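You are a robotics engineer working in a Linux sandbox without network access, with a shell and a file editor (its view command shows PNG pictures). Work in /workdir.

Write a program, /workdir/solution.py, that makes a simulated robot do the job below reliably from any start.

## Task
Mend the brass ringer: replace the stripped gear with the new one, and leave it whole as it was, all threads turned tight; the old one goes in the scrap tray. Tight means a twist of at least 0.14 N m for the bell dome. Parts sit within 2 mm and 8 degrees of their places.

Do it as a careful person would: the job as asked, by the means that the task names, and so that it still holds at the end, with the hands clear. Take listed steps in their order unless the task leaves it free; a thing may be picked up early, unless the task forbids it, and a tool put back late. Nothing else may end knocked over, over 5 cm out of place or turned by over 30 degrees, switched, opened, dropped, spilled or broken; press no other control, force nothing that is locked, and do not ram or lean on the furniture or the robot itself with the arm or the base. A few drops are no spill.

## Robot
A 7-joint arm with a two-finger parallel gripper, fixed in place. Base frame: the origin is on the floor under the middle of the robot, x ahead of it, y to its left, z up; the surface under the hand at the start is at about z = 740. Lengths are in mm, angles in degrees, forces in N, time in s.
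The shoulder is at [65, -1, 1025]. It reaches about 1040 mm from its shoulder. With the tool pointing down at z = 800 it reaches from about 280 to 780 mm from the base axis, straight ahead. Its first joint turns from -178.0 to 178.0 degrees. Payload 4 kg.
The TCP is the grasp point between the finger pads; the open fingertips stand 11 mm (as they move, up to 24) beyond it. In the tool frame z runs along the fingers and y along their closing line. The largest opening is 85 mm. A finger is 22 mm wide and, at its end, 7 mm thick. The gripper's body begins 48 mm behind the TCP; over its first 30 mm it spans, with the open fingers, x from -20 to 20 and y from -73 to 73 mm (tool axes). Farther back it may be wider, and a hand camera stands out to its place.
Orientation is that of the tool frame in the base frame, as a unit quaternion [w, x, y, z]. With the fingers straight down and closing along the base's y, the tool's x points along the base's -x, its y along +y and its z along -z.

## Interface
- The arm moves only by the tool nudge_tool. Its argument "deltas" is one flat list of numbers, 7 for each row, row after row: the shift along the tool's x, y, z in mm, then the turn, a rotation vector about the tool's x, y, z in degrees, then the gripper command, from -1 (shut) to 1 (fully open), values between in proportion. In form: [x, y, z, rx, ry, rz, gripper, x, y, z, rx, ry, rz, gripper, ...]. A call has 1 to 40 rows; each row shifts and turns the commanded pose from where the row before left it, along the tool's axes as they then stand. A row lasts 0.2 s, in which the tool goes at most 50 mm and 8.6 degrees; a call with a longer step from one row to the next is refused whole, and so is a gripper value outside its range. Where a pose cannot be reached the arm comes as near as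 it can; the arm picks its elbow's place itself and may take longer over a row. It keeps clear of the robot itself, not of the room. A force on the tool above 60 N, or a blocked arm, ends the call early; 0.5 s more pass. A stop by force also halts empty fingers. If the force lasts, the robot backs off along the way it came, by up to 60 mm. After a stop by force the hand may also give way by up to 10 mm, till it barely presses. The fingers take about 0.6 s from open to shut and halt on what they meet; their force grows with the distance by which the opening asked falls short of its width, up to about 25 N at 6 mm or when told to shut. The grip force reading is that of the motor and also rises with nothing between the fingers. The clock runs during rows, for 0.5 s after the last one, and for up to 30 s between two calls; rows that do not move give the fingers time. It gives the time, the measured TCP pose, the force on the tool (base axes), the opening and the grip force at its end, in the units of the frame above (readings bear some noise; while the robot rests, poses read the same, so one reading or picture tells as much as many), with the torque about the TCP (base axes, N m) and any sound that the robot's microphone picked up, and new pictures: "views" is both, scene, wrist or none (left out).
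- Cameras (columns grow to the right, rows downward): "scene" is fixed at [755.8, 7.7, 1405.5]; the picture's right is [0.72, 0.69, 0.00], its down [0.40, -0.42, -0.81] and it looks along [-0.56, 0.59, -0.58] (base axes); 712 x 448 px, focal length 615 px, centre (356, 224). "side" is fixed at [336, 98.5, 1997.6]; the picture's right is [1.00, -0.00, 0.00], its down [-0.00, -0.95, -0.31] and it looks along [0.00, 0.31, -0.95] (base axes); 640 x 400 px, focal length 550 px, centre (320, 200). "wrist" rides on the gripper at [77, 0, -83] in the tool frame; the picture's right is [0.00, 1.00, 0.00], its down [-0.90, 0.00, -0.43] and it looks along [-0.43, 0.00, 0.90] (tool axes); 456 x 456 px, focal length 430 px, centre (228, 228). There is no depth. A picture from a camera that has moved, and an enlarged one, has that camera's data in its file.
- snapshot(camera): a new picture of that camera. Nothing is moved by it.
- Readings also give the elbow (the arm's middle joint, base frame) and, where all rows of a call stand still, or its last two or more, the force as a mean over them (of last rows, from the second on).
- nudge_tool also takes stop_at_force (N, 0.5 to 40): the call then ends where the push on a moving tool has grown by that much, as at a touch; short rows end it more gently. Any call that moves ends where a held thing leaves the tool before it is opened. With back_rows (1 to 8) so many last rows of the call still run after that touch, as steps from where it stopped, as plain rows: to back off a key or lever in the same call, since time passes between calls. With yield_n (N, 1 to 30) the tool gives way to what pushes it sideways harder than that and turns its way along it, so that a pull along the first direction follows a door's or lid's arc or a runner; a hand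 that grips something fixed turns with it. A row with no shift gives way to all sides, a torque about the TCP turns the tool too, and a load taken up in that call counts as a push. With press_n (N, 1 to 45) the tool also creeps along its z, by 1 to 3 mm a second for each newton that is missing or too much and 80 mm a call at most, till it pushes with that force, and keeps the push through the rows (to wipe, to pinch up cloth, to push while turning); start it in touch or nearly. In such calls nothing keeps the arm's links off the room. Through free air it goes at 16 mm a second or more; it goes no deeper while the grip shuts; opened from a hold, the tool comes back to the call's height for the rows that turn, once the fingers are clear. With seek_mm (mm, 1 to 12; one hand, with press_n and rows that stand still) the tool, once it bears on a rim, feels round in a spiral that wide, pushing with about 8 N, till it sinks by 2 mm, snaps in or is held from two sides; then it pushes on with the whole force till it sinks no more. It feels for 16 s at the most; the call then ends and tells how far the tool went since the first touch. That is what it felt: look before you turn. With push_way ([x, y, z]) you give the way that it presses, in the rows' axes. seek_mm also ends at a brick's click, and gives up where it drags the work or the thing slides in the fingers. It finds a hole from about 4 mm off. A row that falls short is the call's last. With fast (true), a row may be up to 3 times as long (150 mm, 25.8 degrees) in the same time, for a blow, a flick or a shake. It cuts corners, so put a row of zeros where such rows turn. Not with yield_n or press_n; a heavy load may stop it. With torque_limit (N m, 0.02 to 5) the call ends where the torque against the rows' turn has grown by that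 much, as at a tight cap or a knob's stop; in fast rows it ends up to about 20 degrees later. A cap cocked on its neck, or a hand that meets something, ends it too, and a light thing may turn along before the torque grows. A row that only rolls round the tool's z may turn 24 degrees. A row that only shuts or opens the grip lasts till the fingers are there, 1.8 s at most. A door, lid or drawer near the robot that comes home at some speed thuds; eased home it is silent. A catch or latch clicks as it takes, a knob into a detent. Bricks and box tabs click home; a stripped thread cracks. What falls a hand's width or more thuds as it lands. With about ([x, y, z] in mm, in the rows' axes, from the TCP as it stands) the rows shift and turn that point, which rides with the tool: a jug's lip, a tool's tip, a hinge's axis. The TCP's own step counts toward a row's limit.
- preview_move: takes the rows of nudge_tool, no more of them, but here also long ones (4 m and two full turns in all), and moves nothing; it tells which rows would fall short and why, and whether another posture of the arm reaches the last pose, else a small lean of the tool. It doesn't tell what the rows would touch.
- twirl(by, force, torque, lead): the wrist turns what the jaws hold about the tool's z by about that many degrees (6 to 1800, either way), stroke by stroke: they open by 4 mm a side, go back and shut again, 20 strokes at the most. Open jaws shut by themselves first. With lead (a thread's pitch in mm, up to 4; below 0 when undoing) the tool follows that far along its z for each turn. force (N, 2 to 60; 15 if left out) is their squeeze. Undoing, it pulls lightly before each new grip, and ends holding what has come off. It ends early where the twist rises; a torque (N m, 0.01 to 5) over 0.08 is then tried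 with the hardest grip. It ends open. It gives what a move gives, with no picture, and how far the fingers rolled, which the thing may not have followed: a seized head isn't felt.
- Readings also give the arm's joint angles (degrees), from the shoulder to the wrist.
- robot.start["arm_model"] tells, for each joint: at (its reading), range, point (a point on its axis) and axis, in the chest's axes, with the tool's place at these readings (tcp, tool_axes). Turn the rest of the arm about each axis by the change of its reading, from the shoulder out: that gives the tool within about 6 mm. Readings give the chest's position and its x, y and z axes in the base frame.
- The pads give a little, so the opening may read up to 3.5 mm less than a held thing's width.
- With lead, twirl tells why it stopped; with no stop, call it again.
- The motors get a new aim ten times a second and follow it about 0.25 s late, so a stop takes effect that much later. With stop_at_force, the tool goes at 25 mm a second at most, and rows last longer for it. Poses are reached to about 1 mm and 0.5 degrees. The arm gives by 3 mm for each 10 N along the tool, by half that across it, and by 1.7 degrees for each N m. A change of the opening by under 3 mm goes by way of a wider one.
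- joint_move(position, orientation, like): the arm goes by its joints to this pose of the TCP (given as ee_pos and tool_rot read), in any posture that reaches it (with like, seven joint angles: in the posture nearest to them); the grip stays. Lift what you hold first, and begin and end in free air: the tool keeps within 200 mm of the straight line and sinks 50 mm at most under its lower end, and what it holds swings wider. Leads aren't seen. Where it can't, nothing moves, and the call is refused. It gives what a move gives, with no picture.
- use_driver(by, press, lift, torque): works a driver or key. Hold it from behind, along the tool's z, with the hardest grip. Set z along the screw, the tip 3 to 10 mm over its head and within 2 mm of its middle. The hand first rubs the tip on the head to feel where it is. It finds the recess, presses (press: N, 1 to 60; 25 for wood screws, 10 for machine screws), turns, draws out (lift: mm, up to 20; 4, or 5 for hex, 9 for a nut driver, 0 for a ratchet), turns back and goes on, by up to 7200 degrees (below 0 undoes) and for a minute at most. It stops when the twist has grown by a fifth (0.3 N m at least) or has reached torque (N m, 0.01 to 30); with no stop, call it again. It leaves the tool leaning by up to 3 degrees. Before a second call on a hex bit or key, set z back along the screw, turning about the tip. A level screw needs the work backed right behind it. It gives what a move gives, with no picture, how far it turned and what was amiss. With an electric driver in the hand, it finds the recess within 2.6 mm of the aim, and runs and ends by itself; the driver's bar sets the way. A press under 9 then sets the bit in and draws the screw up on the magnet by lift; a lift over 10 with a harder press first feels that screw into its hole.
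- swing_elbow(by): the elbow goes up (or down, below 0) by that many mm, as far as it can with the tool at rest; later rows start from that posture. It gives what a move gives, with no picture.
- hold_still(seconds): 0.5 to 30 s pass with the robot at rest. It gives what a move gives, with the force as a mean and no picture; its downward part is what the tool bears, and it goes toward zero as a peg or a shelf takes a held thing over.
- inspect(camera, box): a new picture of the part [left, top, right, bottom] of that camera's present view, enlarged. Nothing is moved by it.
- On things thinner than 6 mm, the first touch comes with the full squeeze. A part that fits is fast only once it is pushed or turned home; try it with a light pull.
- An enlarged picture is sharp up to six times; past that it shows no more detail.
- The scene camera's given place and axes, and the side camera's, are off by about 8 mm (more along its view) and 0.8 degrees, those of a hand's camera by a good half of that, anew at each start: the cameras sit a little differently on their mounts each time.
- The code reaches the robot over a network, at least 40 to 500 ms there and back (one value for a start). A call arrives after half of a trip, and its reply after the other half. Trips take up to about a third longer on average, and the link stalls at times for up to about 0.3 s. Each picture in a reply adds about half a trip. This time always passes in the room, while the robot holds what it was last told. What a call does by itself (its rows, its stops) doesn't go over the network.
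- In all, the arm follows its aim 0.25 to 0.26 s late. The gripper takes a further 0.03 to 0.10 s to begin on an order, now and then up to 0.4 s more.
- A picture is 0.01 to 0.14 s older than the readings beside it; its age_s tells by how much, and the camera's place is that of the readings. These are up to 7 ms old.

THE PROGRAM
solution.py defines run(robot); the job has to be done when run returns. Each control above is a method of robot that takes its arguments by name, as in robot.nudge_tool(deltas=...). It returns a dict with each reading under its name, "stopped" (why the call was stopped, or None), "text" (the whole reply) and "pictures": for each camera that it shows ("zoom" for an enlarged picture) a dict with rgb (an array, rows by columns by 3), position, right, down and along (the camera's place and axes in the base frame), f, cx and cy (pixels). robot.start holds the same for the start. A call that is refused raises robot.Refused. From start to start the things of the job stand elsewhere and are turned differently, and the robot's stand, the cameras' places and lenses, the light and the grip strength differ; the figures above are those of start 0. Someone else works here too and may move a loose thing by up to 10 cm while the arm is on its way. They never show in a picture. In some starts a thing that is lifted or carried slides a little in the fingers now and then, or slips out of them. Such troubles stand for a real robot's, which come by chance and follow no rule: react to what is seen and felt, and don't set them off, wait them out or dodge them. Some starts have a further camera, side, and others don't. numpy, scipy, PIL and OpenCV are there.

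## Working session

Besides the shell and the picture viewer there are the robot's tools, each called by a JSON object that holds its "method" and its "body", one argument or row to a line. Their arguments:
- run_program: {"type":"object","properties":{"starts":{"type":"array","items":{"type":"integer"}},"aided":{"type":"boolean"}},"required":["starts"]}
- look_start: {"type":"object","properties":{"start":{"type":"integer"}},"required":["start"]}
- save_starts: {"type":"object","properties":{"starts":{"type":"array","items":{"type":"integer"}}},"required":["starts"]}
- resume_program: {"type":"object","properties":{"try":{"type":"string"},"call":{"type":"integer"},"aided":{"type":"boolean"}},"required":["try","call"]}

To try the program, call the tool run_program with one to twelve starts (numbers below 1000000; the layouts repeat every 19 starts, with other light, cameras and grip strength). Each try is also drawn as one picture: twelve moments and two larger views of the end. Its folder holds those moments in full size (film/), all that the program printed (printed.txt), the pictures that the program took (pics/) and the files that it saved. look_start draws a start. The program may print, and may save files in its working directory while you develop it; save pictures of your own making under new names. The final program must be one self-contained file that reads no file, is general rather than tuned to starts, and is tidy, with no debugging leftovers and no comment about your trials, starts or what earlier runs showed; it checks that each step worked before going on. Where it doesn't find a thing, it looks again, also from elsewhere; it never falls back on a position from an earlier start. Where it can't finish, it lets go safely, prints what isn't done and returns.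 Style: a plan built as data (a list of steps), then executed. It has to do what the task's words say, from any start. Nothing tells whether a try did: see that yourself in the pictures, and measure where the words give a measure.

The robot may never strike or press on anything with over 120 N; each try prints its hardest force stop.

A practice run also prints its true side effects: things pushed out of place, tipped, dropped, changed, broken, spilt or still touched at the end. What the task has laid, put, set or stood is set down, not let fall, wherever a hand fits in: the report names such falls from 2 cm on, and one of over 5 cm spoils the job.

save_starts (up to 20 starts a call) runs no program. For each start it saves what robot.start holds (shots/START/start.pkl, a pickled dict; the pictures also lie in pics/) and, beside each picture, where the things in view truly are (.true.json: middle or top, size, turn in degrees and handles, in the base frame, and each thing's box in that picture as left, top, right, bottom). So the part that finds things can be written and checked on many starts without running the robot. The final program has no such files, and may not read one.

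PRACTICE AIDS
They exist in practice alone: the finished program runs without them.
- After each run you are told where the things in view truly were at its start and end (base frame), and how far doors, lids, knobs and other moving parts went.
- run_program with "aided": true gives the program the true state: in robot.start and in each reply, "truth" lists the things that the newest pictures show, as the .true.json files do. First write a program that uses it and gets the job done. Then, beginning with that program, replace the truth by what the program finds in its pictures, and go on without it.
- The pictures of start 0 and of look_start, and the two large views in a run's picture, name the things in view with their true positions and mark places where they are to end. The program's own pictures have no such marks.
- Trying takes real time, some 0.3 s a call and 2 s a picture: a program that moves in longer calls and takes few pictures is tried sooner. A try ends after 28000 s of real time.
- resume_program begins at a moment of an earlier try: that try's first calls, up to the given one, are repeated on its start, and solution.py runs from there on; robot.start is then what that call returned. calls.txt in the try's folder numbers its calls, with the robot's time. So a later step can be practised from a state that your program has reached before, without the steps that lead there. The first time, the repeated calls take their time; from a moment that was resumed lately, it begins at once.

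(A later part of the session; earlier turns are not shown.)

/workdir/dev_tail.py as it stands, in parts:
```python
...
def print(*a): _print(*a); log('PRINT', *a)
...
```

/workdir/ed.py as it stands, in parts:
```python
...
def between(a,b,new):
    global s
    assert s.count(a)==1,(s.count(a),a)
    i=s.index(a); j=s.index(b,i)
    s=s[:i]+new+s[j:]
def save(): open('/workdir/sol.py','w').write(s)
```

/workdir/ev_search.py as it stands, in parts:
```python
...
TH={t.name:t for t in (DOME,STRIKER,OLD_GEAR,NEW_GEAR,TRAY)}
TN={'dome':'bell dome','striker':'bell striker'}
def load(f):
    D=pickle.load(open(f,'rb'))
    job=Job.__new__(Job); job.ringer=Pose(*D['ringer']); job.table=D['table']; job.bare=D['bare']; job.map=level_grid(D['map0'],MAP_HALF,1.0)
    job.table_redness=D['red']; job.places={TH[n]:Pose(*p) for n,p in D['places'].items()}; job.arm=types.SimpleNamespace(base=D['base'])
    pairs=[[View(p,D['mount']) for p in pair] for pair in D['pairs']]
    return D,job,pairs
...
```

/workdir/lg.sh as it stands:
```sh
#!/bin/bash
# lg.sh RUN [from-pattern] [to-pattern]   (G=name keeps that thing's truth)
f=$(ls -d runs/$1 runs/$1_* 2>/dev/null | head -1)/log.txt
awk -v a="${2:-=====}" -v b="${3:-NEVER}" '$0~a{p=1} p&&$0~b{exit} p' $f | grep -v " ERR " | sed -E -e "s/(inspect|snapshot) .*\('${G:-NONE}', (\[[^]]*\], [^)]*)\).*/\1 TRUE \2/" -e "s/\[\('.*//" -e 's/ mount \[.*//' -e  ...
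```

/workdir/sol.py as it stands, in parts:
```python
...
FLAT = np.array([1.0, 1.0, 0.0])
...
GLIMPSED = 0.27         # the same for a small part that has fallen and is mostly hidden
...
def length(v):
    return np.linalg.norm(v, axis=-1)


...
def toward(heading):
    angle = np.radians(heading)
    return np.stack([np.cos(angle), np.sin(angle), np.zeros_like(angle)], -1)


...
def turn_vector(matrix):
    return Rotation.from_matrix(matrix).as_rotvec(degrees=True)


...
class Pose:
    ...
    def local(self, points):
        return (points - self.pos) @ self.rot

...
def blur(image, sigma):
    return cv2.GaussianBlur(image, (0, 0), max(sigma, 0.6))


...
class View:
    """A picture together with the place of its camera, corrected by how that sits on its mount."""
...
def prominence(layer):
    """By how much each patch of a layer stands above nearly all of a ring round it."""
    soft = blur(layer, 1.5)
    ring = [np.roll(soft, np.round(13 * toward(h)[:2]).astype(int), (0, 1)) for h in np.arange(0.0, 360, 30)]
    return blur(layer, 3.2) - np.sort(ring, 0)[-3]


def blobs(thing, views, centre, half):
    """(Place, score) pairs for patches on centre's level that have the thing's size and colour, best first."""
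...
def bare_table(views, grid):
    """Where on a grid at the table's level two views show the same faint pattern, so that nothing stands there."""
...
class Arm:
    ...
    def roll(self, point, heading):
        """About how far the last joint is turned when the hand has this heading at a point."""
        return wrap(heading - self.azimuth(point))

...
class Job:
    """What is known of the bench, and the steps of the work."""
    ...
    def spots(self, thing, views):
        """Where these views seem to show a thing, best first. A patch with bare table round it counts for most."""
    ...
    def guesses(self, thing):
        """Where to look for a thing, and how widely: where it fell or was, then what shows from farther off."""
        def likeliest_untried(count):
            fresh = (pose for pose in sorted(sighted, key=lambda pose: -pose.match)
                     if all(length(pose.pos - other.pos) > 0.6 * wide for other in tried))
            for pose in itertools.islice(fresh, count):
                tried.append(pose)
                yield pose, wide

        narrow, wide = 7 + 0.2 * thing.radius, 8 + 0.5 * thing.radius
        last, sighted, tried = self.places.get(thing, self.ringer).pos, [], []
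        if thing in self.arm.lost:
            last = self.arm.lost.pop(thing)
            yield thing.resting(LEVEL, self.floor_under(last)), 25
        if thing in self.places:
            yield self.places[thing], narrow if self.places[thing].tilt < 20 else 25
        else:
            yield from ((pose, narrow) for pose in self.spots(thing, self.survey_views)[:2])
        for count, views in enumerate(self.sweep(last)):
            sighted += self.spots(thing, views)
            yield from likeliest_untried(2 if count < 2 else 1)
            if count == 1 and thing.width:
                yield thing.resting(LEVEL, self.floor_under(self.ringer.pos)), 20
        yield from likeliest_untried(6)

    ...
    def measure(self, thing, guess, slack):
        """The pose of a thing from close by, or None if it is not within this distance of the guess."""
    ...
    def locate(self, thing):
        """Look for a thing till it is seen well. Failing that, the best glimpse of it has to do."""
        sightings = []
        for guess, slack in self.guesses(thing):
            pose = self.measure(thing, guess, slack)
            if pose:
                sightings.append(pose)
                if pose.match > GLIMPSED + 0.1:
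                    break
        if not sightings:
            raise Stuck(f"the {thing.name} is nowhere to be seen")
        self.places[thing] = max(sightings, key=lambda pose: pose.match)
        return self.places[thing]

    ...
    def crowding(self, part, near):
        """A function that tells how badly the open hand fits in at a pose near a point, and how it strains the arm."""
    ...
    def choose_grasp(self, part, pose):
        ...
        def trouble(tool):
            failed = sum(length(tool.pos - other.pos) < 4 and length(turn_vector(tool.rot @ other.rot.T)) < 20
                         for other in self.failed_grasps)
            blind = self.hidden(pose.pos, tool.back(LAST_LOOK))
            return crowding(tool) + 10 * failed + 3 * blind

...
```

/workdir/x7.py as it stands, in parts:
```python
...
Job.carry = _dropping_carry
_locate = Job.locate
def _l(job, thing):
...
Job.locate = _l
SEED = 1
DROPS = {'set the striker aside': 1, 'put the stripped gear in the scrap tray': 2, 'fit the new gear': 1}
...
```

{"method": "run_program", "body": {
  "starts": [3009,3011,3000,3004,3010,3001],
  "aided": true
}}

```text
start 3009: the program ran to its end; ended at 986 s after 287 calls; force stops 0; side effects: rb worn on the floor; rb worn was dropped, not set down; picture: runs/056_start3009/film.png
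truly, at the start (base frame, mm): new gear middle [517.0, 52.0, 746.0], turned 122.0 degrees; bell dome middle [529.0, 133.0, 826.0], turned -45.0 degrees; scrap tray top [618.0, -24.0, 744.0], turned 11.0 degrees; scrap tray middle [618.0, -24.0, 754.0], turned 11.0 degrees; swarf magnet middle [741.0, -171.0, 751.0], turned -45.0 degrees; leaflet middle [640.0, 275.0, 873.0], turned -45.0 degrees; brush wheel middle [828.0, -138.0, 765.0], turned -45.0 degrees; wiper pad middle [780.0, -224.0, 754.0], turned -45.0 degrees; brush wheel middle [876.0, -186.0, 765.0], turned -45.0 degrees; side brush middle [826.0, -263.0, 750.0], turned -45.0 degrees; brush stand middle [870.0, -180.0, 754.0], turned -45.0 degrees
truly, at the end (base frame, mm): new gear middle [513.0, 54.0, 746.0], turned 121.0 degrees; bell striker middle [413.0, 122.0, 747.0], turned -45.0 degrees; bell dome middle [429.0, 208.0, 752.0], turned 13.0 degrees; stripped gear middle [549.0, -301.0, 6.0], turned 127.0 degrees; scrap tray top [618.0, -24.0, 744.0], turned 11.0 degrees; swarf magnet middle [741.0, -171.0, 751.0], turned -45.0 degrees; brush wheel middle [828.0, -138.0, 765.0], turned -45.0 degrees; wiper pad middle [780.0, -224.0, 754.0], turned -45.0 degrees; scrap tray middle [618.0, -24.0, 754.0], turned 11.0 degrees; brush wheel middle [876.0, -186.0, 765.0], turned -45.0 degrees; brush stand middle [870.0, -180.0, 754.0], turned -45.0 degrees; side brush middle [826.0, -263.0, 750.0], turned -45.0 degrees; guide roller middle [917.0, -227.0, 765.0], turned -45.0 degrees; side brush middle [865.0, -302.0, 750.0], turned -45.0 degrees; leaflet middle [640.0, 275.0, 873.0], turned -45.0 degrees; scrubber body middle [1008.0, -336.0, 766.0], turned -45.0 degrees
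set the striker aside: the striker has left the fingers
put the stripped gear in the scrap tray: the stripped gear has left the fingers
put the stripped gear in the scrap tray: the stripped gear is nowhere to be seen
Not done: put the stripped gear in the scrap tray; inspect the bare pin; fit the new gear

start 3011: the program ran to its end; ended at 517 s after 213 calls; force stops 0; side effects: none; picture: runs/056_start3011/film.png
truly, at the start (base frame, mm): new gear middle [232.0, 411.0, 746.0], turned -95.0 degrees; bell dome middle [230.0, 518.0, 826.0], turned 0.0 degrees; scrap tray top [335.0, 519.0, 744.0], turned 119.0 degrees
truly, at the end (base frame, mm): new gear middle [246.0, 518.0, 812.0], turned -102.0 degrees; bell striker middle [146.0, 439.0, 747.0], turned 0.0 degrees; bell dome middle [105.0, 517.0, 752.0], turned 63.0 degrees; stripped gear middle [337.0, 518.0, 752.0], turned -60.0 degrees; scrap tray top [335.0, 519.0, 744.0], turned 119.0 degrees; scrap tray middle [335.0, 519.0, 754.0], turned 119.0 degrees; leaflet middle [230.0, 694.0, 873.0], turned 0.0 degrees; swarf magnet middle [595.0, 453.0, 751.0], turned 0.0 degrees; brush wheel middle [634.0, 538.0, 765.0], turned 0.0 degrees; wiper pad middle [660.0, 443.0, 754.0], turned 0.0 degrees
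set the striker aside: the striker has left the fingers
put the stripped gear in the scrap tray: the stripped gear has left the fingers
put the stripped gear in the scrap tray: the stripped gear has left the fingers
fit the new gear: the new gear has left the fingers
The ringer is mended.

start 3000: the program ran to its end; ended at 1733 s after 541 calls; force stops 0; side effects: none; picture: runs/056_start3000/film.png
truly, at the start (base frame, mm): new gear middle [363.0, -618.0, 746.0], turned 179.0 degrees; bell dome middle [522.0, -423.0, 826.0], turned -135.0 degrees; scrap tray top [382.0, -451.0, 744.0], turned -79.0 degrees; scrap tray middle [382.0, -451.0, 754.0], turned -79.0 degrees
truly, at the end (base frame, mm): new gear middle [427.0, -616.0, 747.0], turned -148.0 degrees; bell striker middle [470.0, -322.0, 747.0], turned -131.0 degrees; bell dome middle [554.0, -302.0, 752.0], turned -79.0 degrees; stripped gear middle [381.0, -451.0, 750.0], turned -145.0 degrees; scrap tray top [382.0, -451.0, 744.0], turned -79.0 degrees; swarf magnet middle [218.0, -635.0, 751.0], turned -135.0 degrees; wiper pad middle [165.0, -674.0, 754.0], turned -135.0 degrees; brush wheel middle [251.0, -722.0, 765.0], turned -135.0 degrees; scrap tray middle [382.0, -451.0, 754.0], turned -79.0 degrees; side brush middle [126.0, -720.0, 750.0], turned -135.0 degrees; brush wheel middle [202.0, -770.0, 765.0], turned -135.0 degrees; brush stand middle [208.0, -764.0, 754.0], turned -135.0 degrees; side brush middle [87.0, -759.0, 750.0], turned -135.0 degrees; guide roller middle [161.0, -811.0, 765.0], turned -135.0 degrees
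set the striker aside: the striker has left the fingers
put the stripped gear in the scrap tray: the stripped gear has left the fingers
put the stripped gear in the scrap tray: the stripped gear has left the fingers
fit the new gear: the new gear has left the fingers
fit the new gear: the new gear is no longer where it was
fit the new gear: the new gear is nowhere to be seen
Not done: fit the new gear

start 3004: the program ran to its end; ended at 532 s after 233 calls; force stops 0; side effects: none; picture: runs/056_start3004/film.png
truly, at the start (base frame, mm): new gear middle [290.0, 506.0, 746.0], turned -176.0 degrees; bell dome middle [280.0, 568.0, 826.0], turned 0.0 degrees; scrap tray top [428.0, 499.0, 744.0], turned 84.0 degrees
truly, at the end (base frame, mm): new gear middle [296.0, 568.0, 812.0], turned -172.0 degrees; bell striker middle [200.0, 485.0, 747.0], turned -31.0 degrees; bell dome middle [155.0, 564.0, 752.0], turned 65.0 degrees; stripped gear middle [428.0, 499.0, 750.0], turned 4.0 degrees; scrap tray top [428.0, 499.0, 744.0], turned 84.0 degrees; leaflet middle [219.0, 733.0, 873.0], turned 4.0 degrees; scrap tray middle [428.0, 499.0, 754.0], turned 84.0 degrees; swarf magnet middle [645.0, 503.0, 751.0], turned 0.0 degrees; brush wheel middle [684.0, 588.0, 765.0], turned 0.0 degrees; wiper pad middle [710.0, 493.0, 754.0], turned 0.0 degrees
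set the striker aside: the striker has left the fingers
put the stripped gear in the scrap tray: the stripped gear has left the fingers
put the stripped gear in the scrap tray: the stripped gear has left the fingers
fit the new gear: the new gear has left the fingers
The ringer is mended.

start 3010: the program ran to its end; ended at 602 s after 239 calls; force stops 0; side effects: none; picture: runs/056_start3010/film.png
truly, at the start (base frame, mm): new gear middle [162.0, 410.0, 746.0], turned 142.0 degrees; bell dome middle [280.0, 518.0, 826.0], turned 0.0 degrees; scrap tray top [472.0, 520.0, 744.0], turned -9.0 degrees
truly, at the end (base frame, mm): new gear middle [295.0, 518.0, 812.0], turned 144.0 degrees; bell striker middle [388.0, 441.0, 747.0], turned -59.0 degrees; bell dome middle [155.0, 516.0, 752.0], turned 64.0 degrees; stripped gear middle [476.0, 519.0, 750.0], turned -96.0 degrees; scrap tray top [472.0, 520.0, 744.0], turned -9.0 degrees; leaflet middle [388.0, 691.0, 873.0], turned -1.0 degrees; scrap tray middle [472.0, 520.0, 754.0], turned -9.0 degrees; swarf magnet middle [645.0, 453.0, 751.0], turned 0.0 degrees; brush wheel middle [684.0, 538.0, 765.0], turned 0.0 degrees; wiper pad middle [710.0, 443.0, 754.0], turned 0.0 degrees
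set the striker aside: the striker has left the fingers
put the stripped gear in the scrap tray: the stripped gear has left the fingers
put the stripped gear in the scrap tray: the stripped gear has left the fingers
fit the new gear: the new gear has left the fingers
The ringer is mended.

start 3001: the program ran to its end; ended at 986 s after 218 calls; force stops 0; side effects: none; picture: runs/056_start3001/film.png
truly, at the start (base frame, mm): new gear middle [168.0, 388.0, 746.0], turned -95.0 degrees; bell dome middle [230.0, 468.0, 826.0], turned 0.0 degrees; scrap tray top [406.0, 461.0, 744.0], turned -115.0 degrees
truly, at the end (base frame, mm): new gear middle [168.0, 388.0, 746.0], turned -95.0 degrees; bell striker middle [274.0, 526.0, 749.0], turned 138.0 degrees; bell dome middle [105.0, 468.0, 752.0], turned 64.0 degrees; stripped gear middle [246.0, 468.0, 812.0], turned 0.0 degrees; scrap tray top [407.0, 460.0, 744.0], turned -115.0 degrees; leaflet middle [230.0, 649.0, 873.0], turned 1.0 degrees; scrap tray middle [407.0, 460.0, 754.0], turned -115.0 degrees; swarf magnet middle [595.0, 403.0, 751.0], turned 0.0 degrees; brush wheel middle [634.0, 488.0, 765.0], turned 0.0 degrees
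set the striker aside: the striker has left the fingers
set the striker aside: the fingers did not close on the striker
set the striker aside: the hand did not get to [280. 539. 799.] (stopped in row 2: the force on the tool changed by as much as was asked; the commanded pose now lies on the row's line, as far along as the tool got)
set the striker aside: the hand did not get to [281. 539. 799.] (stopped in row 3: the force on the tool changed by as much as was asked; the commanded pose now lies on the row's line, as far along as the tool got)
set the striker aside: the hand did not get to [276. 539. 799.] (stopped in row 3: the force on the tool changed by as much as was asked; the commanded pose now lies on the row's line, as far along as the tool got)
set the striker aside: the hand did not get to [275. 539. 799.] (stopped in row 4: the force on the tool changed by as much as was asked; the commanded pose now lies on the row's line, as far along as the tool got)
set the striker aside: the hand did not get to [281. 539. 799.] (stopped in row 3: the force on the tool changed by as much as was asked; the commanded pose now lies on the row's line, as far along as the tool got)
set the striker aside: the hand did not get to [280. 539. 799.] (stopped in row 4: the force on the tool changed by as much as was asked; the commanded pose now lies on the row's line, as far along as the tool got)
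Not done: set the striker aside; put the stripped gear in the scrap tray; inspect the bare pin; fit the new gear
```

```bash
cd /workdir && python3 ev_search.py; G="new gear" W=200 ./lg.sh 056_start3000 "DROP new gear" | grep -E "^(measure|PRINT|choose|DROP|   spots|fit_lying)|STOP" | head -70; G="bell striker" W=220 ./lg.sh 056_start3001 "DROP striker" | grep -E "^(measure|PRINT|choose|DROP|   spots)|STOP|TRUE" | head -70
```

```text
056_start3000/search1.pkl striker cup [ 0. -1. 78.] 0 fell 1 [(14, [], 0.14, [True, True]), (7, [], 0.35, [True, True])]
056_start3000/search2.pkl stripped gear cup [16. -1. 72.] 0 fell 1 [(11, [(4, 2, 0.13)], 0.27, [True, True]), (13, [], 0.13, [True, True])]
056_start3000/search3.pkl stripped gear cup [16. -1. 72.] 0 fell 1 [(13, [(5, 2, 0.13)], 0.28, [True, True]), (12, [(10, 2, 0.03)], 0.15, [True, True])]
056_start3000/search4.pkl new gear table [203.  69.   7.] 56 fell 163 [(13, [], 0.1, [False, False]), (27, [], 0.18, [True, True])]
056_start3001/search1.pkl striker table [36. 59.  7.] 0 fell 91 [(13, [(3, 9, 0.1)], 0.12, [True, True]), (11, [(6, 8, 0.03)], 0.29, [True, True])]
056_start3004/search1.pkl striker cup [-10.   5.  85.] 90 fell 16 [(9, [(6, 1, 0.07)], 0.14, [True, True]), (8, [(3, 13, 0.06)], 0.28, [True, True])]
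056_start3004/search2.pkl stripped gear table [ 91. -37.   7.] 0 fell 1 [(19, [(10, 2, 0.15)], 0.29, [True, True]), (10, [(1, 3, 0.09)], 0.13, [True, True])]
056_start3004/search3.pkl stripped gear tray [134. -62.  11.] 0 fell 1 [(16, [(13, 3, 0.06)], 0.31, [True, True]), (14, [(0, 1, 0.34)], 0.19, [True, True])]
056_start3004/search4.pkl new gear table [ 11. -66.   6.] 0 fell 9 [(6, [(0, 1, 0.24)], 0.07, [True, True]), (21, [(0, 2, 0.27)], 0.25, [True, True])]
056_start3009/search1.pkl striker cup [ 0. -1. 79.] 0 fell 1 [(11, [], 0.14, [True, True]), (8, [], 0.31, [True, True])]
056_start3009/search2.pkl stripped gear table [ 320. -295. -733.] 180 fell 396 [(7, [], 0.14, [False, False]), (8, [], 0.07, [True, True])]
056_start3010/search1.pkl striker table [  43. -127.    8.] 180 fell 83 [(12, [(0, 4, 0.67)], 0.12, [True, True]), (10, [(0, 1, 0.38)], 0.29, [True, True])]
056_start3010/search2.pkl stripped gear table [65.  6.  7.] 0 fell 2 [(8, [(2, 2, 0.17)], 0.26, [True, True]), (11, [], 0.07, [True, True])]
056_start3010/search3.pkl stripped gear table [83.  8.  7.] 0 fell 3 [(10, [(0, 1, 0.29)], 0.28, [True, True]), (11, [(0, 5, 0.16)], 0.07, [True, True])]
056_start3010/search4.pkl new gear table [-119. -107.    6.] 0 fell 1 [(6, [(0, 3, 0.39)], 0.06, [True, True]), (10, [(0, 3, 0.41)], 0.2, [True, True])]
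056_start3011/search1.pkl striker cup [-1.  0. 78.] 0 fell 1 [(10, [], 0.14, [True, True]), (9, [(4, 15, 0.07)], 0.32, [True, True])]
056_start3011/search2.pkl stripped gear cup [15.  0. 72.] 0 fell 1 [(13, [(5, 5, 0.1)], 0.24, [True, True]), (8, [], 0.09, [True, True])]
056_start3011/search3.pkl stripped gear tray [90. 16. 12.] 90 fell 22 [(10, [(5, 3, 0.09)], 0.25, [True, True]), (15, [(0, 1, 0.18)], 0.15, [True, True])]
056_start3011/search4.pkl new gear table [   0. -106.    5.] 0 fell 1 [(8, [(0, 2, 0.34)], 0.06, [True, True]), (22, [(0, 4, 0.34)], 0.13, [True, True])]
DROP new gear 16 18 [ 51.52   9.92 116.31]
PRINT fit the new gear: the new gear has left the fingers
fit_lying new gear -> <[ 517.01 -467.42  752.82] tilt 1.6 to 48 x 9.6 m 0.10> 0.3s
fit_lying new gear -> <[ 510.64 -473.18  746.41] tilt 96.7 to -135 x -51.7 m 0.18> 23.8s
measure  new gear -> None 
fit_lying new gear -> <[ 370.84 -625.82  752.52] tilt 0.2 to 178 x -1.5 m 0.01> 0.4s
fit_lying new gear -> <[ 351.26 -630.04  742.22] tilt 36.7 to -124 x -7.4 m 0.01> 9.5s
measure  new gear -> None 
   spots new gear [(510, -391, 0.09), (506, -439, 0.09), (529, -399, 0.08), (507, -424, 0.07), (517, -467, 0.06)]
fit_lying new gear -> <[ 507.19 -394.8   752.28] tilt 1.3 to -157 x 8.4 m 0.03> 0.3s
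fit_lying new gear -> <[ 525.32 -375.88  749.36] tilt 25.3 to 81 x 10.9 m 0.06> 12.1s
measure  new gear -> None 
fit_lying new gear -> <[ 495.45 -442.4   752.73] tilt 0.7 to -171 x 8.4 m 0.06> 0.3s
fit_lying new gear -> <[ 503.   -441.55  755.45] tilt 106.1 to -45 x 60.0 m 0.13> 11.6s
measure  new gear -> None 
   spots new gear [(484, -462, 0.18), (371, -690, 0.17), (361, -680, 0.16), (348, -666, 0.16), (264, -573, 0.16)]
fit_lying new gear -> <[ 473.68 -453.41  752.4 ] tilt 0.6 to -98 x -15.9 m 0.03> 0.4s
fit_lying new gear -> <[ 495.63 -457.12  740.94] tilt 98.4 to -135 x -56.4 m 0.14> 13.9s
measure  new gear -> None 
fit_lying new gear -> <[ 373.28 -682.32  752.46] tilt 0.3 to 113 x 8.4 m 0.02> 0.3s
fit_lying new gear -> <[ 374.52 -703.02  736.04] tilt 89.7 to -135 x -44.9 m 0.05> 13.8s
measure  new gear -> None 
fit_lying new gear -> <[ 510.19 -435.3   818.29] tilt 1.6 to -169 x 0.3 m 0.09> 0.4s
fit_lying new gear -> <[ 505.01 -419.85  804.85] tilt 110.2 to -110 x -19.9 m 0.34> 20.4s
measure  new gear -> <[ 505.01 -419.85  804.85] tilt 110.2 to -110 x -19.9 m 0.34> 
   spots new gear [(528, -377, 0.09), (489, -413, 0.04), (508, -419, 0.04), (504, -416, 0.03), (579, -476, 0.03)]
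fit_lying new gear -> <[ 363.27 -673.22  752.29] tilt 0.5 to 119 x -15.0 m 0.02> 0.3s
fit_lying new gear -> <[ 360.69 -681.14  739.53] tilt 81.7 to 51 x -33.8 m 0.08> 11.6s
measure  new gear -> None 
   spots new gear [(467, -481, 0.25), (448, -438, 0.12), (291, -595, 0.12), (358, -670, 0.12), (380, -684, 0.12)]
fit_lying new gear -> <[ 472.19 -470.37  752.58] tilt 0.8 to -143 x -10.7 m 0.01> 0.4s
fit_lying new gear -> <[ 468.18 -498.09  741.5 ] tilt 44.3 to -88 x -8.2 m 0.01> 12.2s
measure  new gear -> None 
   spots new gear [(343, -673, 0.14), (315, -636, 0.13), (362, -692, 0.13), (360, -682, 0.12), (426, -616, 0.11)]
fit_lying new gear -> <[ 344.19 -654.04  752.3 ] tilt 0.5 to 148 x -13.6 m 0.02> 0.4s
fit_lying new gear -> <[ 360.14 -680.58  741.4 ] tilt 80.5 to 51 x -32.5 m 0.08> 11.6s
measure  new gear -> None 
   spots new gear [(225, -539, 0.19), (376, -699, 0.19), (412, -726, 0.18), (228, -552, 0.18), (255, -579, 0.18)]
fit_lying new gear -> <[ 226.   -538.73  752.35] tilt 0.3 to 33 x -14.9 m 0.02> 0.3s
fit_lying new gear -> <[ 219.74 -539.61  735.58] tilt 73.7 to 45 x -14.6 m 0.07> 10.6s
measure  new gear -> None 
   spots new gear [(404, -727, 0.14), (426, -616, 0.14), (558, -379, 0.13), (361, -684, 0.13), (342, -673, 0.13)]
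fit_lying new gear -> <[ 384.89 -694.4   752.07] tilt 0.1 to -129 x 0.3 m 0.02> 0.3s
fit_lying new gear -> <[ 364.36 -709.42  739.56] tilt 103.9 to 133 x 56.1 m 0.04> 10.2s
measure  new gear -> None 
   spots new gear [(119, -726, 0.2), (211, -642, 0.18), (80, -765, 0.17), (314, -630, 0.16), (366, -682, 0.16)]
fit_lying new gear -> <[ 126.19 -726.28  752.11] tilt 1.6 to 163 x -6.4 m 0.15> 0.3s
fit_lying new gear -> <[ 124.7  -714.51  757.39] tilt 76.6 to 58 x -21.2 m 0.15> 11.1s
measure  new gear -> None 
   spots new gear [(222, -635, 0.16), (201, -531, 0.15), (309, -635, 0.14), (290, -625, 0.13), (286, -612, 0.13)]
fit_lying new gear -> <[ 424.56 -730.83  752.56] tilt 0.4 to -57 x -10.7 m 0.02> 0.3s
fit_lying new gear -> <[ 404.09 -712.91  758.56] tilt 51.1 to 99 x 2.7 m 0.01> 10.3s
measure  new gear -> None 
   spots new gear [(121, -727, 0.2), (215, -640, 0.17), (295, -621, 0.15), (309, -628, 0.15), (205, -527, 0.15)]
fit_lying new gear -> <[ 212.37 -637.95  752.83] tilt 0.8 to 158 x -13.2 m 0.10> 0.3s
fit_lying new gear -> <[ 212.92 -633.77  762.87] tilt 87.7 to 135 x 42.7 m 0.08> 11.1s
measure  new gear -> None 
   spots new gear []
fit_lying new gear -> <[ 226.6  -540.27  752.34] tilt 0.7 to 135 x -0.1 m 0.02> 0.3s
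fit_lying new gear -> <[ 221.24 -540.66  734.85] tilt 72.0 to 45 x -33.2 m 0.08> 11.5s
measure  new gear -> None 
   spots new gear [(481, -477, 0.12), (518, -408, 0.06), (451, -467, 0.05)]
fit_lying new gear -> <[ 263.46 -576.49  752.33] tilt 1.0 to 5 x -0.5 m 0.02> 0.3s
fit_lying new gear -> <[ 264.7  -584.52  736.32] tilt 72.3 to 45 x -30.7 m 0.08> 12.0s
measure  new gear -> None 
   spots new gear [(687, -381, 0.03)]
fit_lying new gear -> <[ 201.62 -523.66  752.67] tilt 0.8 to 97 x -2.5 m 0.05> 0.3s
fit_lying new gear -> <[ 200.68 -527.58  732.5 ] tilt 97.1 to -135 x -55.3 m 0.13> 11.7s
measure  new gear -> None 
   spots new gear [(476, -467, 0.15), (441, -455, 0.14), (457, -457, 0.09), (517, -411, 0.07), (470, -609, 0.05)]
DROP striker 11 15 [ 39.44 -32.2  128.94]
PRINT set the striker aside: the striker has left the fingers
  #75 snapshot TRUE [267.0, 527.0, 747.0], 0, 140.0
  #77 snapshot TRUE [267.0, 527.0, 747.0], 0, 140.0
  #79 snapshot TRUE [267.0, 527.0, 747.0], 0, 140.0
  #81 snapshot TRUE [267.0, 527.0, 747.0], 0, 140.0
  #83 inspect TRUE [267.0, 527.0, 747.0], 0, 140.0
  #85 inspect TRUE [267.0, 527.0, 747.0], 0, 140.0
measure  striker -> None 
  #87 inspect TRUE [267.0, 527.0, 747.0], 0, 140.0
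  #89 inspect TRUE [267.0, 527.0, 747.0], 0, 140.0
measure  striker -> None 
  #92 snapshot TRUE [267.0, 527.0, 747.0], 0, 140.0
  #94 snapshot TRUE [267.0, 527.0, 747.0], 0, 140.0
   spots striker [(265, 442, 0.11), (322, 580, 0.1), (255, 499, 0.09), (269, 530, 0.09), (129, 494, 0.09)]
  #96 inspect TRUE [267.0, 527.0, 747.0], 0, 140.0
  #98 inspect TRUE [267.0, 527.0, 747.0], 0, 140.0
measure  striker -> <[277.89 449.09 758.55] tilt 93.7 to 1 x -132.5 m 0.28> 
  #100 inspect TRUE [267.0, 527.0, 747.0], 0, 140.0
  #102 inspect TRUE [267.0, 527.0, 747.0], 0, 140.0
measure  striker -> None 
  #104 snapshot TRUE [267.0, 527.0, 747.0], 0, 140.0
  #106 snapshot TRUE [267.0, 527.0, 747.0], 0, 140.0
   spots striker [(585, 407, 0.31), (364, 478, 0.19), (355, 452, 0.18), (210, 494, 0.1), (258, 499, 0.07)]
  #108 inspect TRUE [267.0, 527.0, 747.0], 0, 140.0
  #110 inspect TRUE [267.0, 527.0, 747.0], 0, 140.0
measure  striker -> None 
  #112 inspect TRUE [267.0, 527.0, 747.0], 0, 140.0
  #115 inspect TRUE [267.0, 527.0, 747.0], 0, 140.0
measure  striker -> None 
  #117 inspect TRUE [267.0, 527.0, 747.0], 0, 140.0
  #119 inspect TRUE [267.0, 527.0, 747.0], 0, 140.0
measure  striker -> None 
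  #121 snapshot TRUE [267.0, 527.0, 747.0], 0, 140.0
  #123 snapshot TRUE [267.0, 527.0, 747.0], 0, 140.0
   spots striker [(203, 492, 0.12), (167, 404, 0.09), (132, 490, 0.09), (212, 487, 0.04)]
  #125 inspect TRUE [267.0, 527.0, 747.0], 0, 140.0
  #127 inspect TRUE [267.0, 527.0, 747.0], 0, 140.0
measure  striker -> None 
  #129 snapshot TRUE [267.0, 527.0, 747.0], 0, 140.0
  #131 snapshot TRUE [267.0, 527.0, 747.0], 0, 140.0
   spots striker [(360, 456, 0.19), (367, 485, 0.18), (75, 473, 0.11), (379, 511, 0.1), (445, 575, 0.09)]
  #133 inspect TRUE [267.0, 527.0, 747.0], 0, 140.0
  #135 inspect TRUE [267.0, 527.0, 747.0], 0, 140.0
measure  striker -> None 
  #137 snapshot TRUE [267.0, 527.0, 747.0], 0, 140.0
  #139 snapshot TRUE [267.0, 527.0, 747.0], 0, 140.0
   spots striker [(215, 452, 0.06), (274, 504, 0.06), (203, 274, 0.04), (265, 530, 0.03)]
  #141 inspect TRUE [267.0, 527.0, 747.0], 0, 140.0
  #143 inspect TRUE [267.0, 527.0, 747.0], 0, 140.0
measure  striker -> None 
  #147 snapshot TRUE [267.0, 527.0, 747.0], 0, 140.0
   spots striker [(588, 404, 0.3), (360, 464, 0.09), (374, 497, 0.08), (628, 492, 0.06)]
  #149 inspect TRUE [267.0, 527.0, 747.0], 0, 140.0
  #151 inspect TRUE [267.0, 527.0, 747.0], 0, 140.0
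measure  striker -> None 
   spots striker [(127, 435, 0.08), (189, 452, 0.08)]
  #157 inspect TRUE [267.0, 527.0, 747.0], 0, 140.0
  #159 inspect TRUE [267.0, 527.0, 747.0], 0, 140.0
measure  striker -> <[273.57 509.19 754.94] tilt 8.6 to -117 x 70.8 m 0.44> 
choose_grasp  striker -> <[275.33 514.96 767.83] tilt 178.2 to -72 x 70.6> 
  #164 inspect TRUE [267.0, 527.0, 747.0], 0, 140.0
PRINT set the striker aside: the fingers did not close on the striker
  #169 inspect TRUE [274.0, 526.0, 749.0], 30, 138.0
  #172 inspect TRUE [274.0, 526.0, 749.0], 30, 138.0
measure  striker -> <[271.55 527.39 755.63] tilt 29.9 to 158 x -42.1 m 0.80> 
choose_grasp  striker -> <[279.21 532.22 771.86] tilt 165.1 to -99 x -176.2> 
  #176 740.6 nudge 9 {sf: 6} [281.1, 548.7, 838.7] F [-0.1, -1.2, -1.0] gap 50.5 j7 101.4 j3 -34.1  STOP 2
PRINT set the striker aside: the hand did not get to [280. 539. 799.] (STOP 2
  #178 inspect TRUE [274.0, 526.0, 749.0], 30, 138.0
```

View /workdir/runs/056_start3001/film.png

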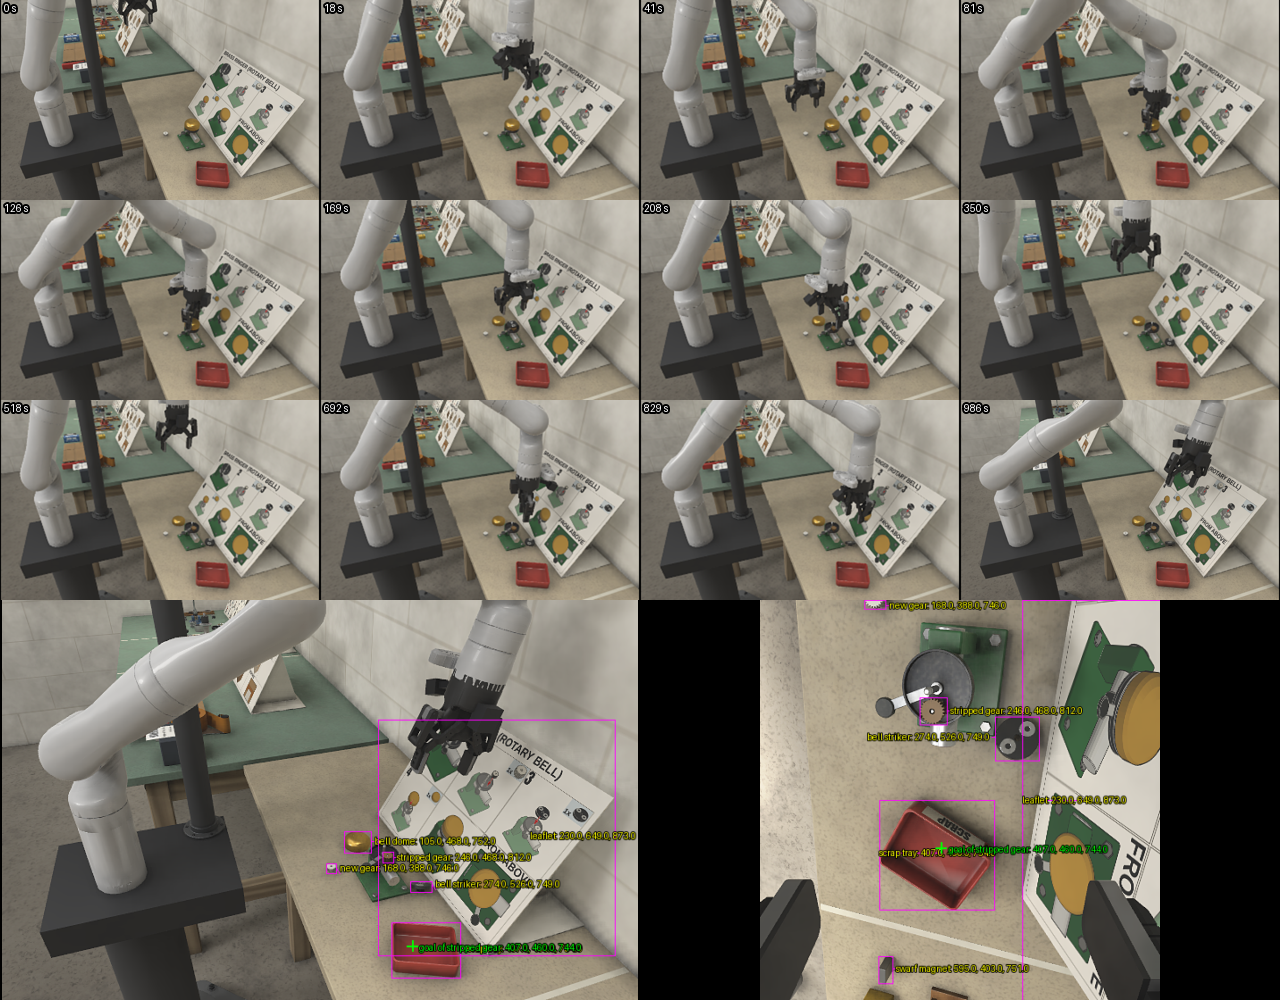

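View /workdir/runs/056_start3000/film.png

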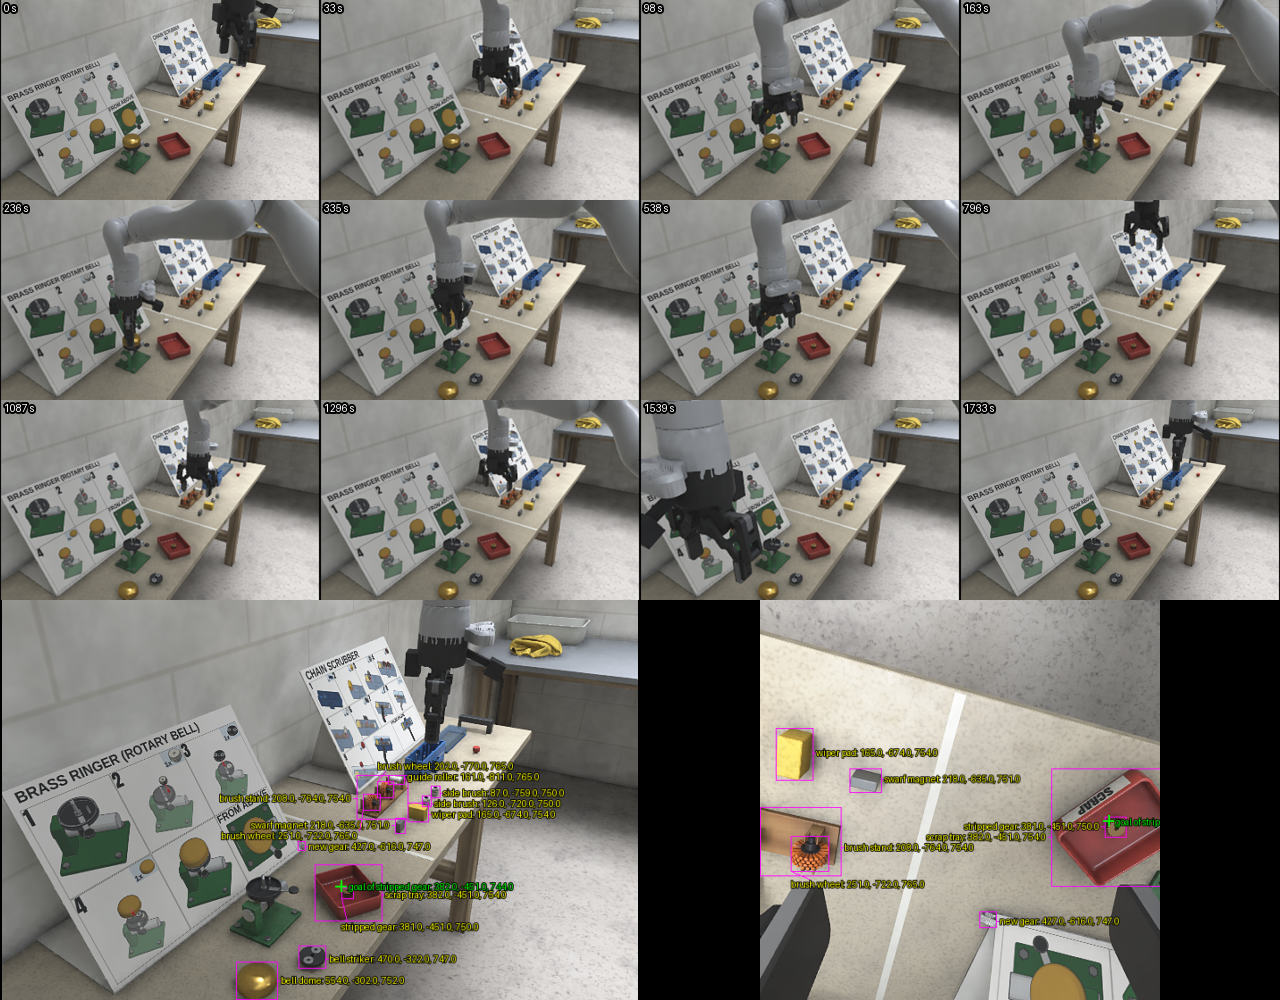

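```bash
cd /workdir && cat > e4.py <<'E'
import sys; sys.path.insert(0,'/workdir'); from ed import *
between("def prominence(", "def blobs(", '''def prominence(layer):
    """By how much each patch of a layer stands above most of a ring round it, and above any line through it."""
    soft = blur(layer, 1.5)
    ring = [np.roll(soft, np.round(13 * toward(h)[:2]).astype(int), (0, 1)) for h in np.arange(0.0, 360, 22.5)]
    return blur(layer, 3.2) - np.maximum(np.sort(ring, 0)[-4], np.minimum(ring[:8], ring[8:]).max(0))


''')
save()
E
python3 e4.py && cat > ev3.py <<'E'
from ev_search import *
import json,cv2,os
ranks={0:[],1:[]}
for f in sorted(glob.glob('runs/05[5-9]_*/search*.pkl')):
    D,job,pairs=load(f); th=TH[D['thing']]; t=D['truth'][TN.get(th.name,th.name)]; c=np.array(t['centre'])
    if c[2]>790 or c[2]<700: continue
    d=os.path.dirname(f); sv=[]
    for p in sorted(glob.glob(d+'/pics/*_wrist.json'))[1:7]:
        j=json.load(open(p)); j['rgb']=cv2.imread(p[:-4]+'png')[...,::-1]; sv.append(View(j,D['mount']))
    sp=[]
    for vs in pairs:
        job.bare|=bare_table(vs,job.map); sp+=job.spots(th,vs)
    old=job.spots(th,sv); out=[]
    for mode in (0,1):
        if mode:
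            for p in sp:
                if any(length(p.pos-o.pos)<th.radius for o in old): p.match*=0.3
        tried=[]
        for p in sorted(sp,key=lambda p:-p.match):
            if all(length(p.pos-o.pos)>0.6*(8+0.5*th.radius) for o in tried): tried.append(p)
        r=[i for i,p in enumerate(tried) if length((p.pos-c)*FLAT)<8+0.5*th.radius][:1]
        out.append((r,[(*job.ringer.local(p.pos)[:2].round().astype(int).tolist(),round(float(p.match),2)) for p in tried[:(r[0] if r else 3)]][:3] if mode else '')); ranks[mode]+=r or [30]
    print(f[5:],th.name,job.ringer.local(c).round(),out,flush=True)
print(ranks)
E
python3 ev3.py
```

```text
055_start3000/search4.pkl stripped gear [111. -61.  13.] [([2], ''), ([1], [(65, -97, 0.16)])]
055_start3000/search5.pkl new gear [224.  30.   6.] [([], ''), ([], [(167, -66, 0.08), (32, -41, 0.05), (-34, 6, 0.05)])]
055_start3002/search2.pkl stripped gear [72. -3.  7.] [([1], ''), ([1], [(163, -72, 0.2)])]
055_start3002/search3.pkl stripped gear [ 98. -11.   7.] [([1], ''), ([1], [(163, -72, 0.31)])]
055_start3002/search4.pkl stripped gear [ 98. -11.   7.] [([0], ''), ([0], [])]
055_start3002/search5.pkl new gear [ 23. -79.   6.] [([0], ''), ([0], [])]
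055_start3004/search1.pkl striker [-248.  -86.   18.] [([], ''), ([], [(-39, 105, 0.08), (-109, -34, 0.07), (-12, 2, 0.07)])]
055_start3005/search2.pkl stripped gear [ 70. -39.  10.] [([1], ''), ([0], [])]
055_start3005/search3.pkl stripped gear [ 83. -50.  10.] [([0], ''), ([0], [])]
055_start3005/search4.pkl stripped gear [ 95. -60.  10.] [([0], ''), ([0], [])]
055_start3005/search5.pkl new gear [119.   1.   7.] [([1], ''), ([1], [(62, -4, 0.11)])]
055_start3007/search1.pkl striker [ 68. -41.   6.] [([0], ''), ([0], [])]
055_start3007/search5.pkl new gear [-98.  51.   8.] [([1], ''), ([1], [(84, -8, 0.23)])]
055_start3009/search1.pkl striker [ 1. 62.  8.] [([4], ''), ([2], [(-114, 25, 0.12), (-98, -43, 0.07)])]
055_start3009/search2.pkl stripped gear [ 36. -89.   8.] [([0], ''), ([0], [])]
055_start3010/search1.pkl striker [82. 36.  8.] [([0], ''), ([0], [])]
055_start3010/search2.pkl stripped gear [67.  7.  7.] [([1], ''), ([1], [(142, -24, 0.24)])]
055_start3010/search3.pkl stripped gear [99. 68.  8.] [([1], ''), ([1], [(142, -24, 0.27)])]
055_start3011/search3.pkl stripped gear [81.  2. 10.] [([3], ''), ([2], [(90, -53, 0.12), (106, 55, 0.06)])]
055_start3011/search4.pkl stripped gear [81.  3. 10.] [([0], ''), ([0], [])]
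055_start3011/search5.pkl new gear [  6. -72.   6.] [([0], ''), ([0], [])]
056_start3000/search4.pkl new gear [203.  69.   7.] [([], ''), ([], [(54, 0, 0.18), (155, -66, 0.17), (380, -67, 0.12)])]
056_start3001/search1.pkl striker [36. 59.  7.] [([4], ''), ([2], [(354, -63, 0.29), (88, 107, 0.14)])]
056_start3004/search2.pkl stripped gear [ 91. -37.   7.] [([2], ''), ([1], [(107, -109, 0.22)])]
056_start3004/search3.pkl stripped gear [134. -62.  11.] [([0], ''), ([0], [])]
056_start3004/search4.pkl new gear [ 11. -66.   6.] [([0], ''), ([2], [(55, 4, 0.17), (378, -67, 0.09)])]
056_start3010/search1.pkl striker [  43. -127.    8.] [([0], ''), ([0], [])]
056_start3010/search2.pkl stripped gear [65.  6.  7.] [([1], ''), ([1], [(142, -25, 0.23)])]
056_start3010/search3.pkl stripped gear [83.  8.  7.] [([1], ''), ([1], [(143, -25, 0.29)])]
056_start3010/search4.pkl new gear [-119. -107.    6.] [([0], ''), ([1], [(79, 8, 0.22)])]
056_start3011/search3.pkl stripped gear [90. 16. 12.] [([0], ''), ([0], [])]
056_start3011/search4.pkl new gear [   0. -106.    5.] [([0], ''), ([2], [(28, -11, 0.12), (55, 8, 0.12)])]
{0: [2, 30, 1, 1, 0, 0, 30, 1, 0, 0, 1, 0, 1, 4, 0, 0, 1, 1, 3, 0, 0, 30, 4, 2, 0, 0, 0, 1, 1, 0, 0, 0], 1: [1, 30, 1, 1, 0, 0, 30, 0, 0, 0, 1, 0, 1, 2, 0, 0, 1, 1, 2, 0, 0, 30, 2, 1, 0, 2, 0, 1, 1, 1, 0, 2]}
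```

```bash
cd /workdir && grep -n "def prominence" -A6 sol.py && cat > e5.py <<'E'
import sys; sys.path.insert(0,'/workdir'); from ed import *
rep("yield from likeliest_untried(2 if count < 2 else 1)", "yield from likeliest_untried(2)")
rep("yield from likeliest_untried(6)", "yield from likeliest_untried(10)")
rep("""            if pose:
                sightings.append(pose)
                if pose.match > GLIMPSED + 0.1:
                    break
""", """            if pose and pose.match < 0.6 and length((pose.pos - guess.pos) * FLAT) > 4:     # partly out of the picture?
                sightings += filter(None, [self.measure(thing, pose, 25)])
            sightings += filter(None, [pose])
            if any(pose.match > GLIMPSED + 0.1 for pose in sightings):
                break
""")
rep("""            failed = sum(length(tool.pos - other.pos) < 4 and length(turn_vector(tool.rot @ other.rot.T)) < 20
                         for other in self.failed_grasps)
""", """            failed = sum(max(1 - length(turn_vector(tool.rot @ other.rot.T)) / 50, 0)
                         for other in self.failed_grasps if length(tool.pos - other.pos) < 25)
""")
rep("return crowding(tool) + 10 * failed + 3 * blind", "return crowding(tool) + 12 * failed ** 2 + 3 * blind")
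save()
E
python3 e5.py; awk 'length>120' sol.py; G="bell striker" W=220 ./lg.sh 056_start3001 "#169 insp" | grep -E "^(measure|PRINT|choose|DROP|   spots)|STOP" | head -30; grep -n "#16[3-9]" runs/056_start3001/log.txt | cut -c1-150; sed -n 160,180p runs/056_start3001/calls.txt | cut -c1-150; cat dev_resume.py
```

```text
566:def prominence(layer):
567-    """By how much each patch of a layer stands above most of a ring round it, and above any line through it."""
568-    soft = blur(layer, 1.5)
569-    ring = [np.roll(soft, np.round(13 * toward(h)[:2]).astype(int), (0, 1)) for h in np.arange(0.0, 360, 22.5)]
570-    return blur(layer, 3.2) - np.maximum(np.sort(ring, 0)[-4], np.minimum(ring[:8], ring[8:]).max(0))
571-
572-
measure  striker -> <[271.55 527.39 755.63] tilt 29.9 to 158 x -42.1 m 0.80> 
choose_grasp  striker -> <[279.21 532.22 771.86] tilt 165.1 to -99 x -176.2> 
  #176 740.6 nudge 9 {sf: 6} [281.1, 548.7, 838.7] F [-0.1, -1.2, -1.0] gap 50.5 j7 101.4 j3 -34.1  STOP 2
PRINT set the striker aside: the hand did not get to [280. 539. 799.] (STOP 2
measure  striker -> <[271.62 527.39 755.64] tilt 29.7 to 158 x -42.2 m 0.79> 
choose_grasp  striker -> <[279.36 532.16 771.85] tilt 165.2 to -100 x 3.6> 
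  #184 789.4 nudge 9 {sf: 6} [281.8, 548.2, 836.2] F [-0.5, 0.7, -0.2] gap 50.4 j7 -63.9 j3 4.3  STOP 3
PRINT set the striker aside: the hand did not get to [281. 539. 799.] (STOP 3
measure  striker -> <[271.76 527.53 755.62] tilt 30.0 to 157 x -42.0 m 0.77> 
choose_grasp  striker -> <[274.48 531.92 771.86] tilt 165.1 to -100 x -177.1> 
  #192 838.3 nudge 9 {sf: 6} [276.4, 548.3, 835.1] F [0.9, -0.5, 0.4] gap 50.4 j7 100.5 j3 -32.7  STOP 3
PRINT set the striker aside: the hand did not get to [276. 539. 799.] (STOP 3
measure  striker -> <[271.53 527.41 755.63] tilt 29.9 to 158 x -42.1 m 0.79> 
choose_grasp  striker -> <[274.21 531.82 771.86] tilt 165.1 to -99 x 3.9> 
  #200 887.6 nudge 9 {sf: 6} [276.2, 548.0, 833.9] F [-1.5, -1.1, -0.4] gap 50.5 j7 -64.2 j3 5.3  STOP 4
PRINT set the striker aside: the hand did not get to [275. 539. 799.] (STOP 4
measure  striker -> <[271.64 527.37 755.63] tilt 29.9 to 158 x -42.1 m 0.80> 
choose_grasp  striker -> <[279.34 532.16 771.86] tilt 165.2 to -99 x 3.6> 
  #208 932.7 nudge 9 {sf: 6} [281.1, 548.0, 834.4] F [-0.1, 0.0, 0.3] gap 50.5 j7 -63.6 j3 5.5  STOP 3
PRINT set the striker aside: the hand did not get to [281. 539. 799.] (STOP 3
measure  striker -> <[271.64 527.38 755.63] tilt 30.0 to 158 x -42.0 m 0.78> 
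choose_grasp  striker -> <[279.3  532.19 771.86] tilt 165.1 to -99 x -176.4> 
  #216 981.9 nudge 9 {sf: 6} [281.5, 546.6, 830.1] F [0.6, -0.8, 0.8] gap 50.3 j7 102.0 j3 -31.7  STOP 4
PRINT set the striker aside: the hand did not get to [280. 539. 799.] (STOP 4
PRINT Not done: set the striker aside; put the stripped gear in the scrap tray; inspect the bare pin; fit the new gear
531:  #163 695.8 nudge 9 {'stop_at_force': 6} [274.2, 515.3, 795.2] F [-0.1, 0.5, -0.3] Tz 0.0 gap 50.3 j7 3.7 j3 2.2  
533:  #164 inspect [('new gear', [168.0, 388.0, 746.0], 0, -95.0), ('bell striker', [267.0, 527.0, 747.0], 0, 140.0), ('bell dome', [105.0, 468.0, 752
535:  #165 698.4 nudge 9 {'stop_at_force': 4} [274.2, 516.1, 768.6] F [-0.4, -0.1, 3.3] Tz 0.03 gap 50.3 j7 3.7 j3 1.9  
537:  #166 699.6 nudge 2  [272.9, 517.8, 770.5] F [-2.4, 1.3, 7.1] Tz 0.02 gap 35.0 j7 3.6 j3 1.8  
538:  #167 701.2 nudge 2  [272.9, 517.7, 770.7] F [0.4, -0.3, 0.2] Tz -0.01 gap 50.8 j7 3.6 j3 1.7  
540:  #168 705.9 nudge 20  [272.5, 510.0, 884.4] F [-0.4, 0.1, -0.4] Tz 0.0 gap 50.4 j7 -56.3 j3 19.7  
542:  #169 inspect [('new gear', [168.0, 388.0, 746.0], 0, -95.0), ('bell striker', [274.0, 526.0, 749.0], 30, 138.0), ('bell dome', [105.0, 468.0, 75
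160 691.7 s nudge_tool
161 692.5 s nudge_tool
162 693.4 s nudge_tool
163 695.8 s nudge_tool
164 695.9 s inspect
165 698.4 s nudge_tool
166 699.6 s nudge_tool
167 701.2 s nudge_tool
168 705.9 s nudge_tool
169 706.0 s inspect
170 709.2 s nudge_tool
171 710.7 s swing_elbow
172 710.7 s inspect
173 730.9 s nudge_tool
174 738.5 s nudge_tool
175 739.6 s nudge_tool
176 740.6 s nudge_tool
177 748.0 s nudge_tool
178 748.1 s inspect
179 753.1 s nudge_tool
180 753.2 s inspect


# ---- development: pick up an earlier try
def restore(robot, run_dir, layout, places=()):
    start = _pickle.load(open(f'/workdir/shots/{layout}/start.pkl', 'rb'))
    saved = _pickle.load(open(f'/workdir/runs/{run_dir}/state.pkl', 'rb'))
    now = robot.hold_still(seconds=0.5)
    robot.start = {**start, **{k: v for k, v in now.items() if k != 'pictures'}}
    job = Job(robot)
    vars(job).update(saved['state'])
    job.ringer = Pose(*saved['ringer'])
    job.map = level_grid(job.ringer.pos, MAP_HALF, 1.0)
    job.arm.mount, job.arm.offset = saved['mount'], saved['offset']
    job.arm.note(now); job.arm.opening = min(job.arm.gap, 85)
    for thing, (x, y, z, yaw) in dict(places).items():
        job.places[thing] = Pose(np.array([x, y, z], float), turn(UP * yaw))
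    return job
```

```bash
cd /workdir && python3 - <<'E'
s=open('x7.py').read()
i=s.index('_locate = Job.locate'); j=s.index('SEED = 1')
s=s[:i]+'''SEED = 2
DROPS = {'set the dome aside': 1, 'set the striker aside': 1, 'put the stripped gear in the scrap tray': 1, 'fit the new gear': 1, 'fit the striker': 1, 'put the dome on and screw it tight': 1}
'''
open('x8.py','w').write(s)
E
cat sol.py dev_tail.py x8.py > solution.py; python3 -c "import ast;ast.parse(open('solution.py').read())"
```

```text
(no output)
```

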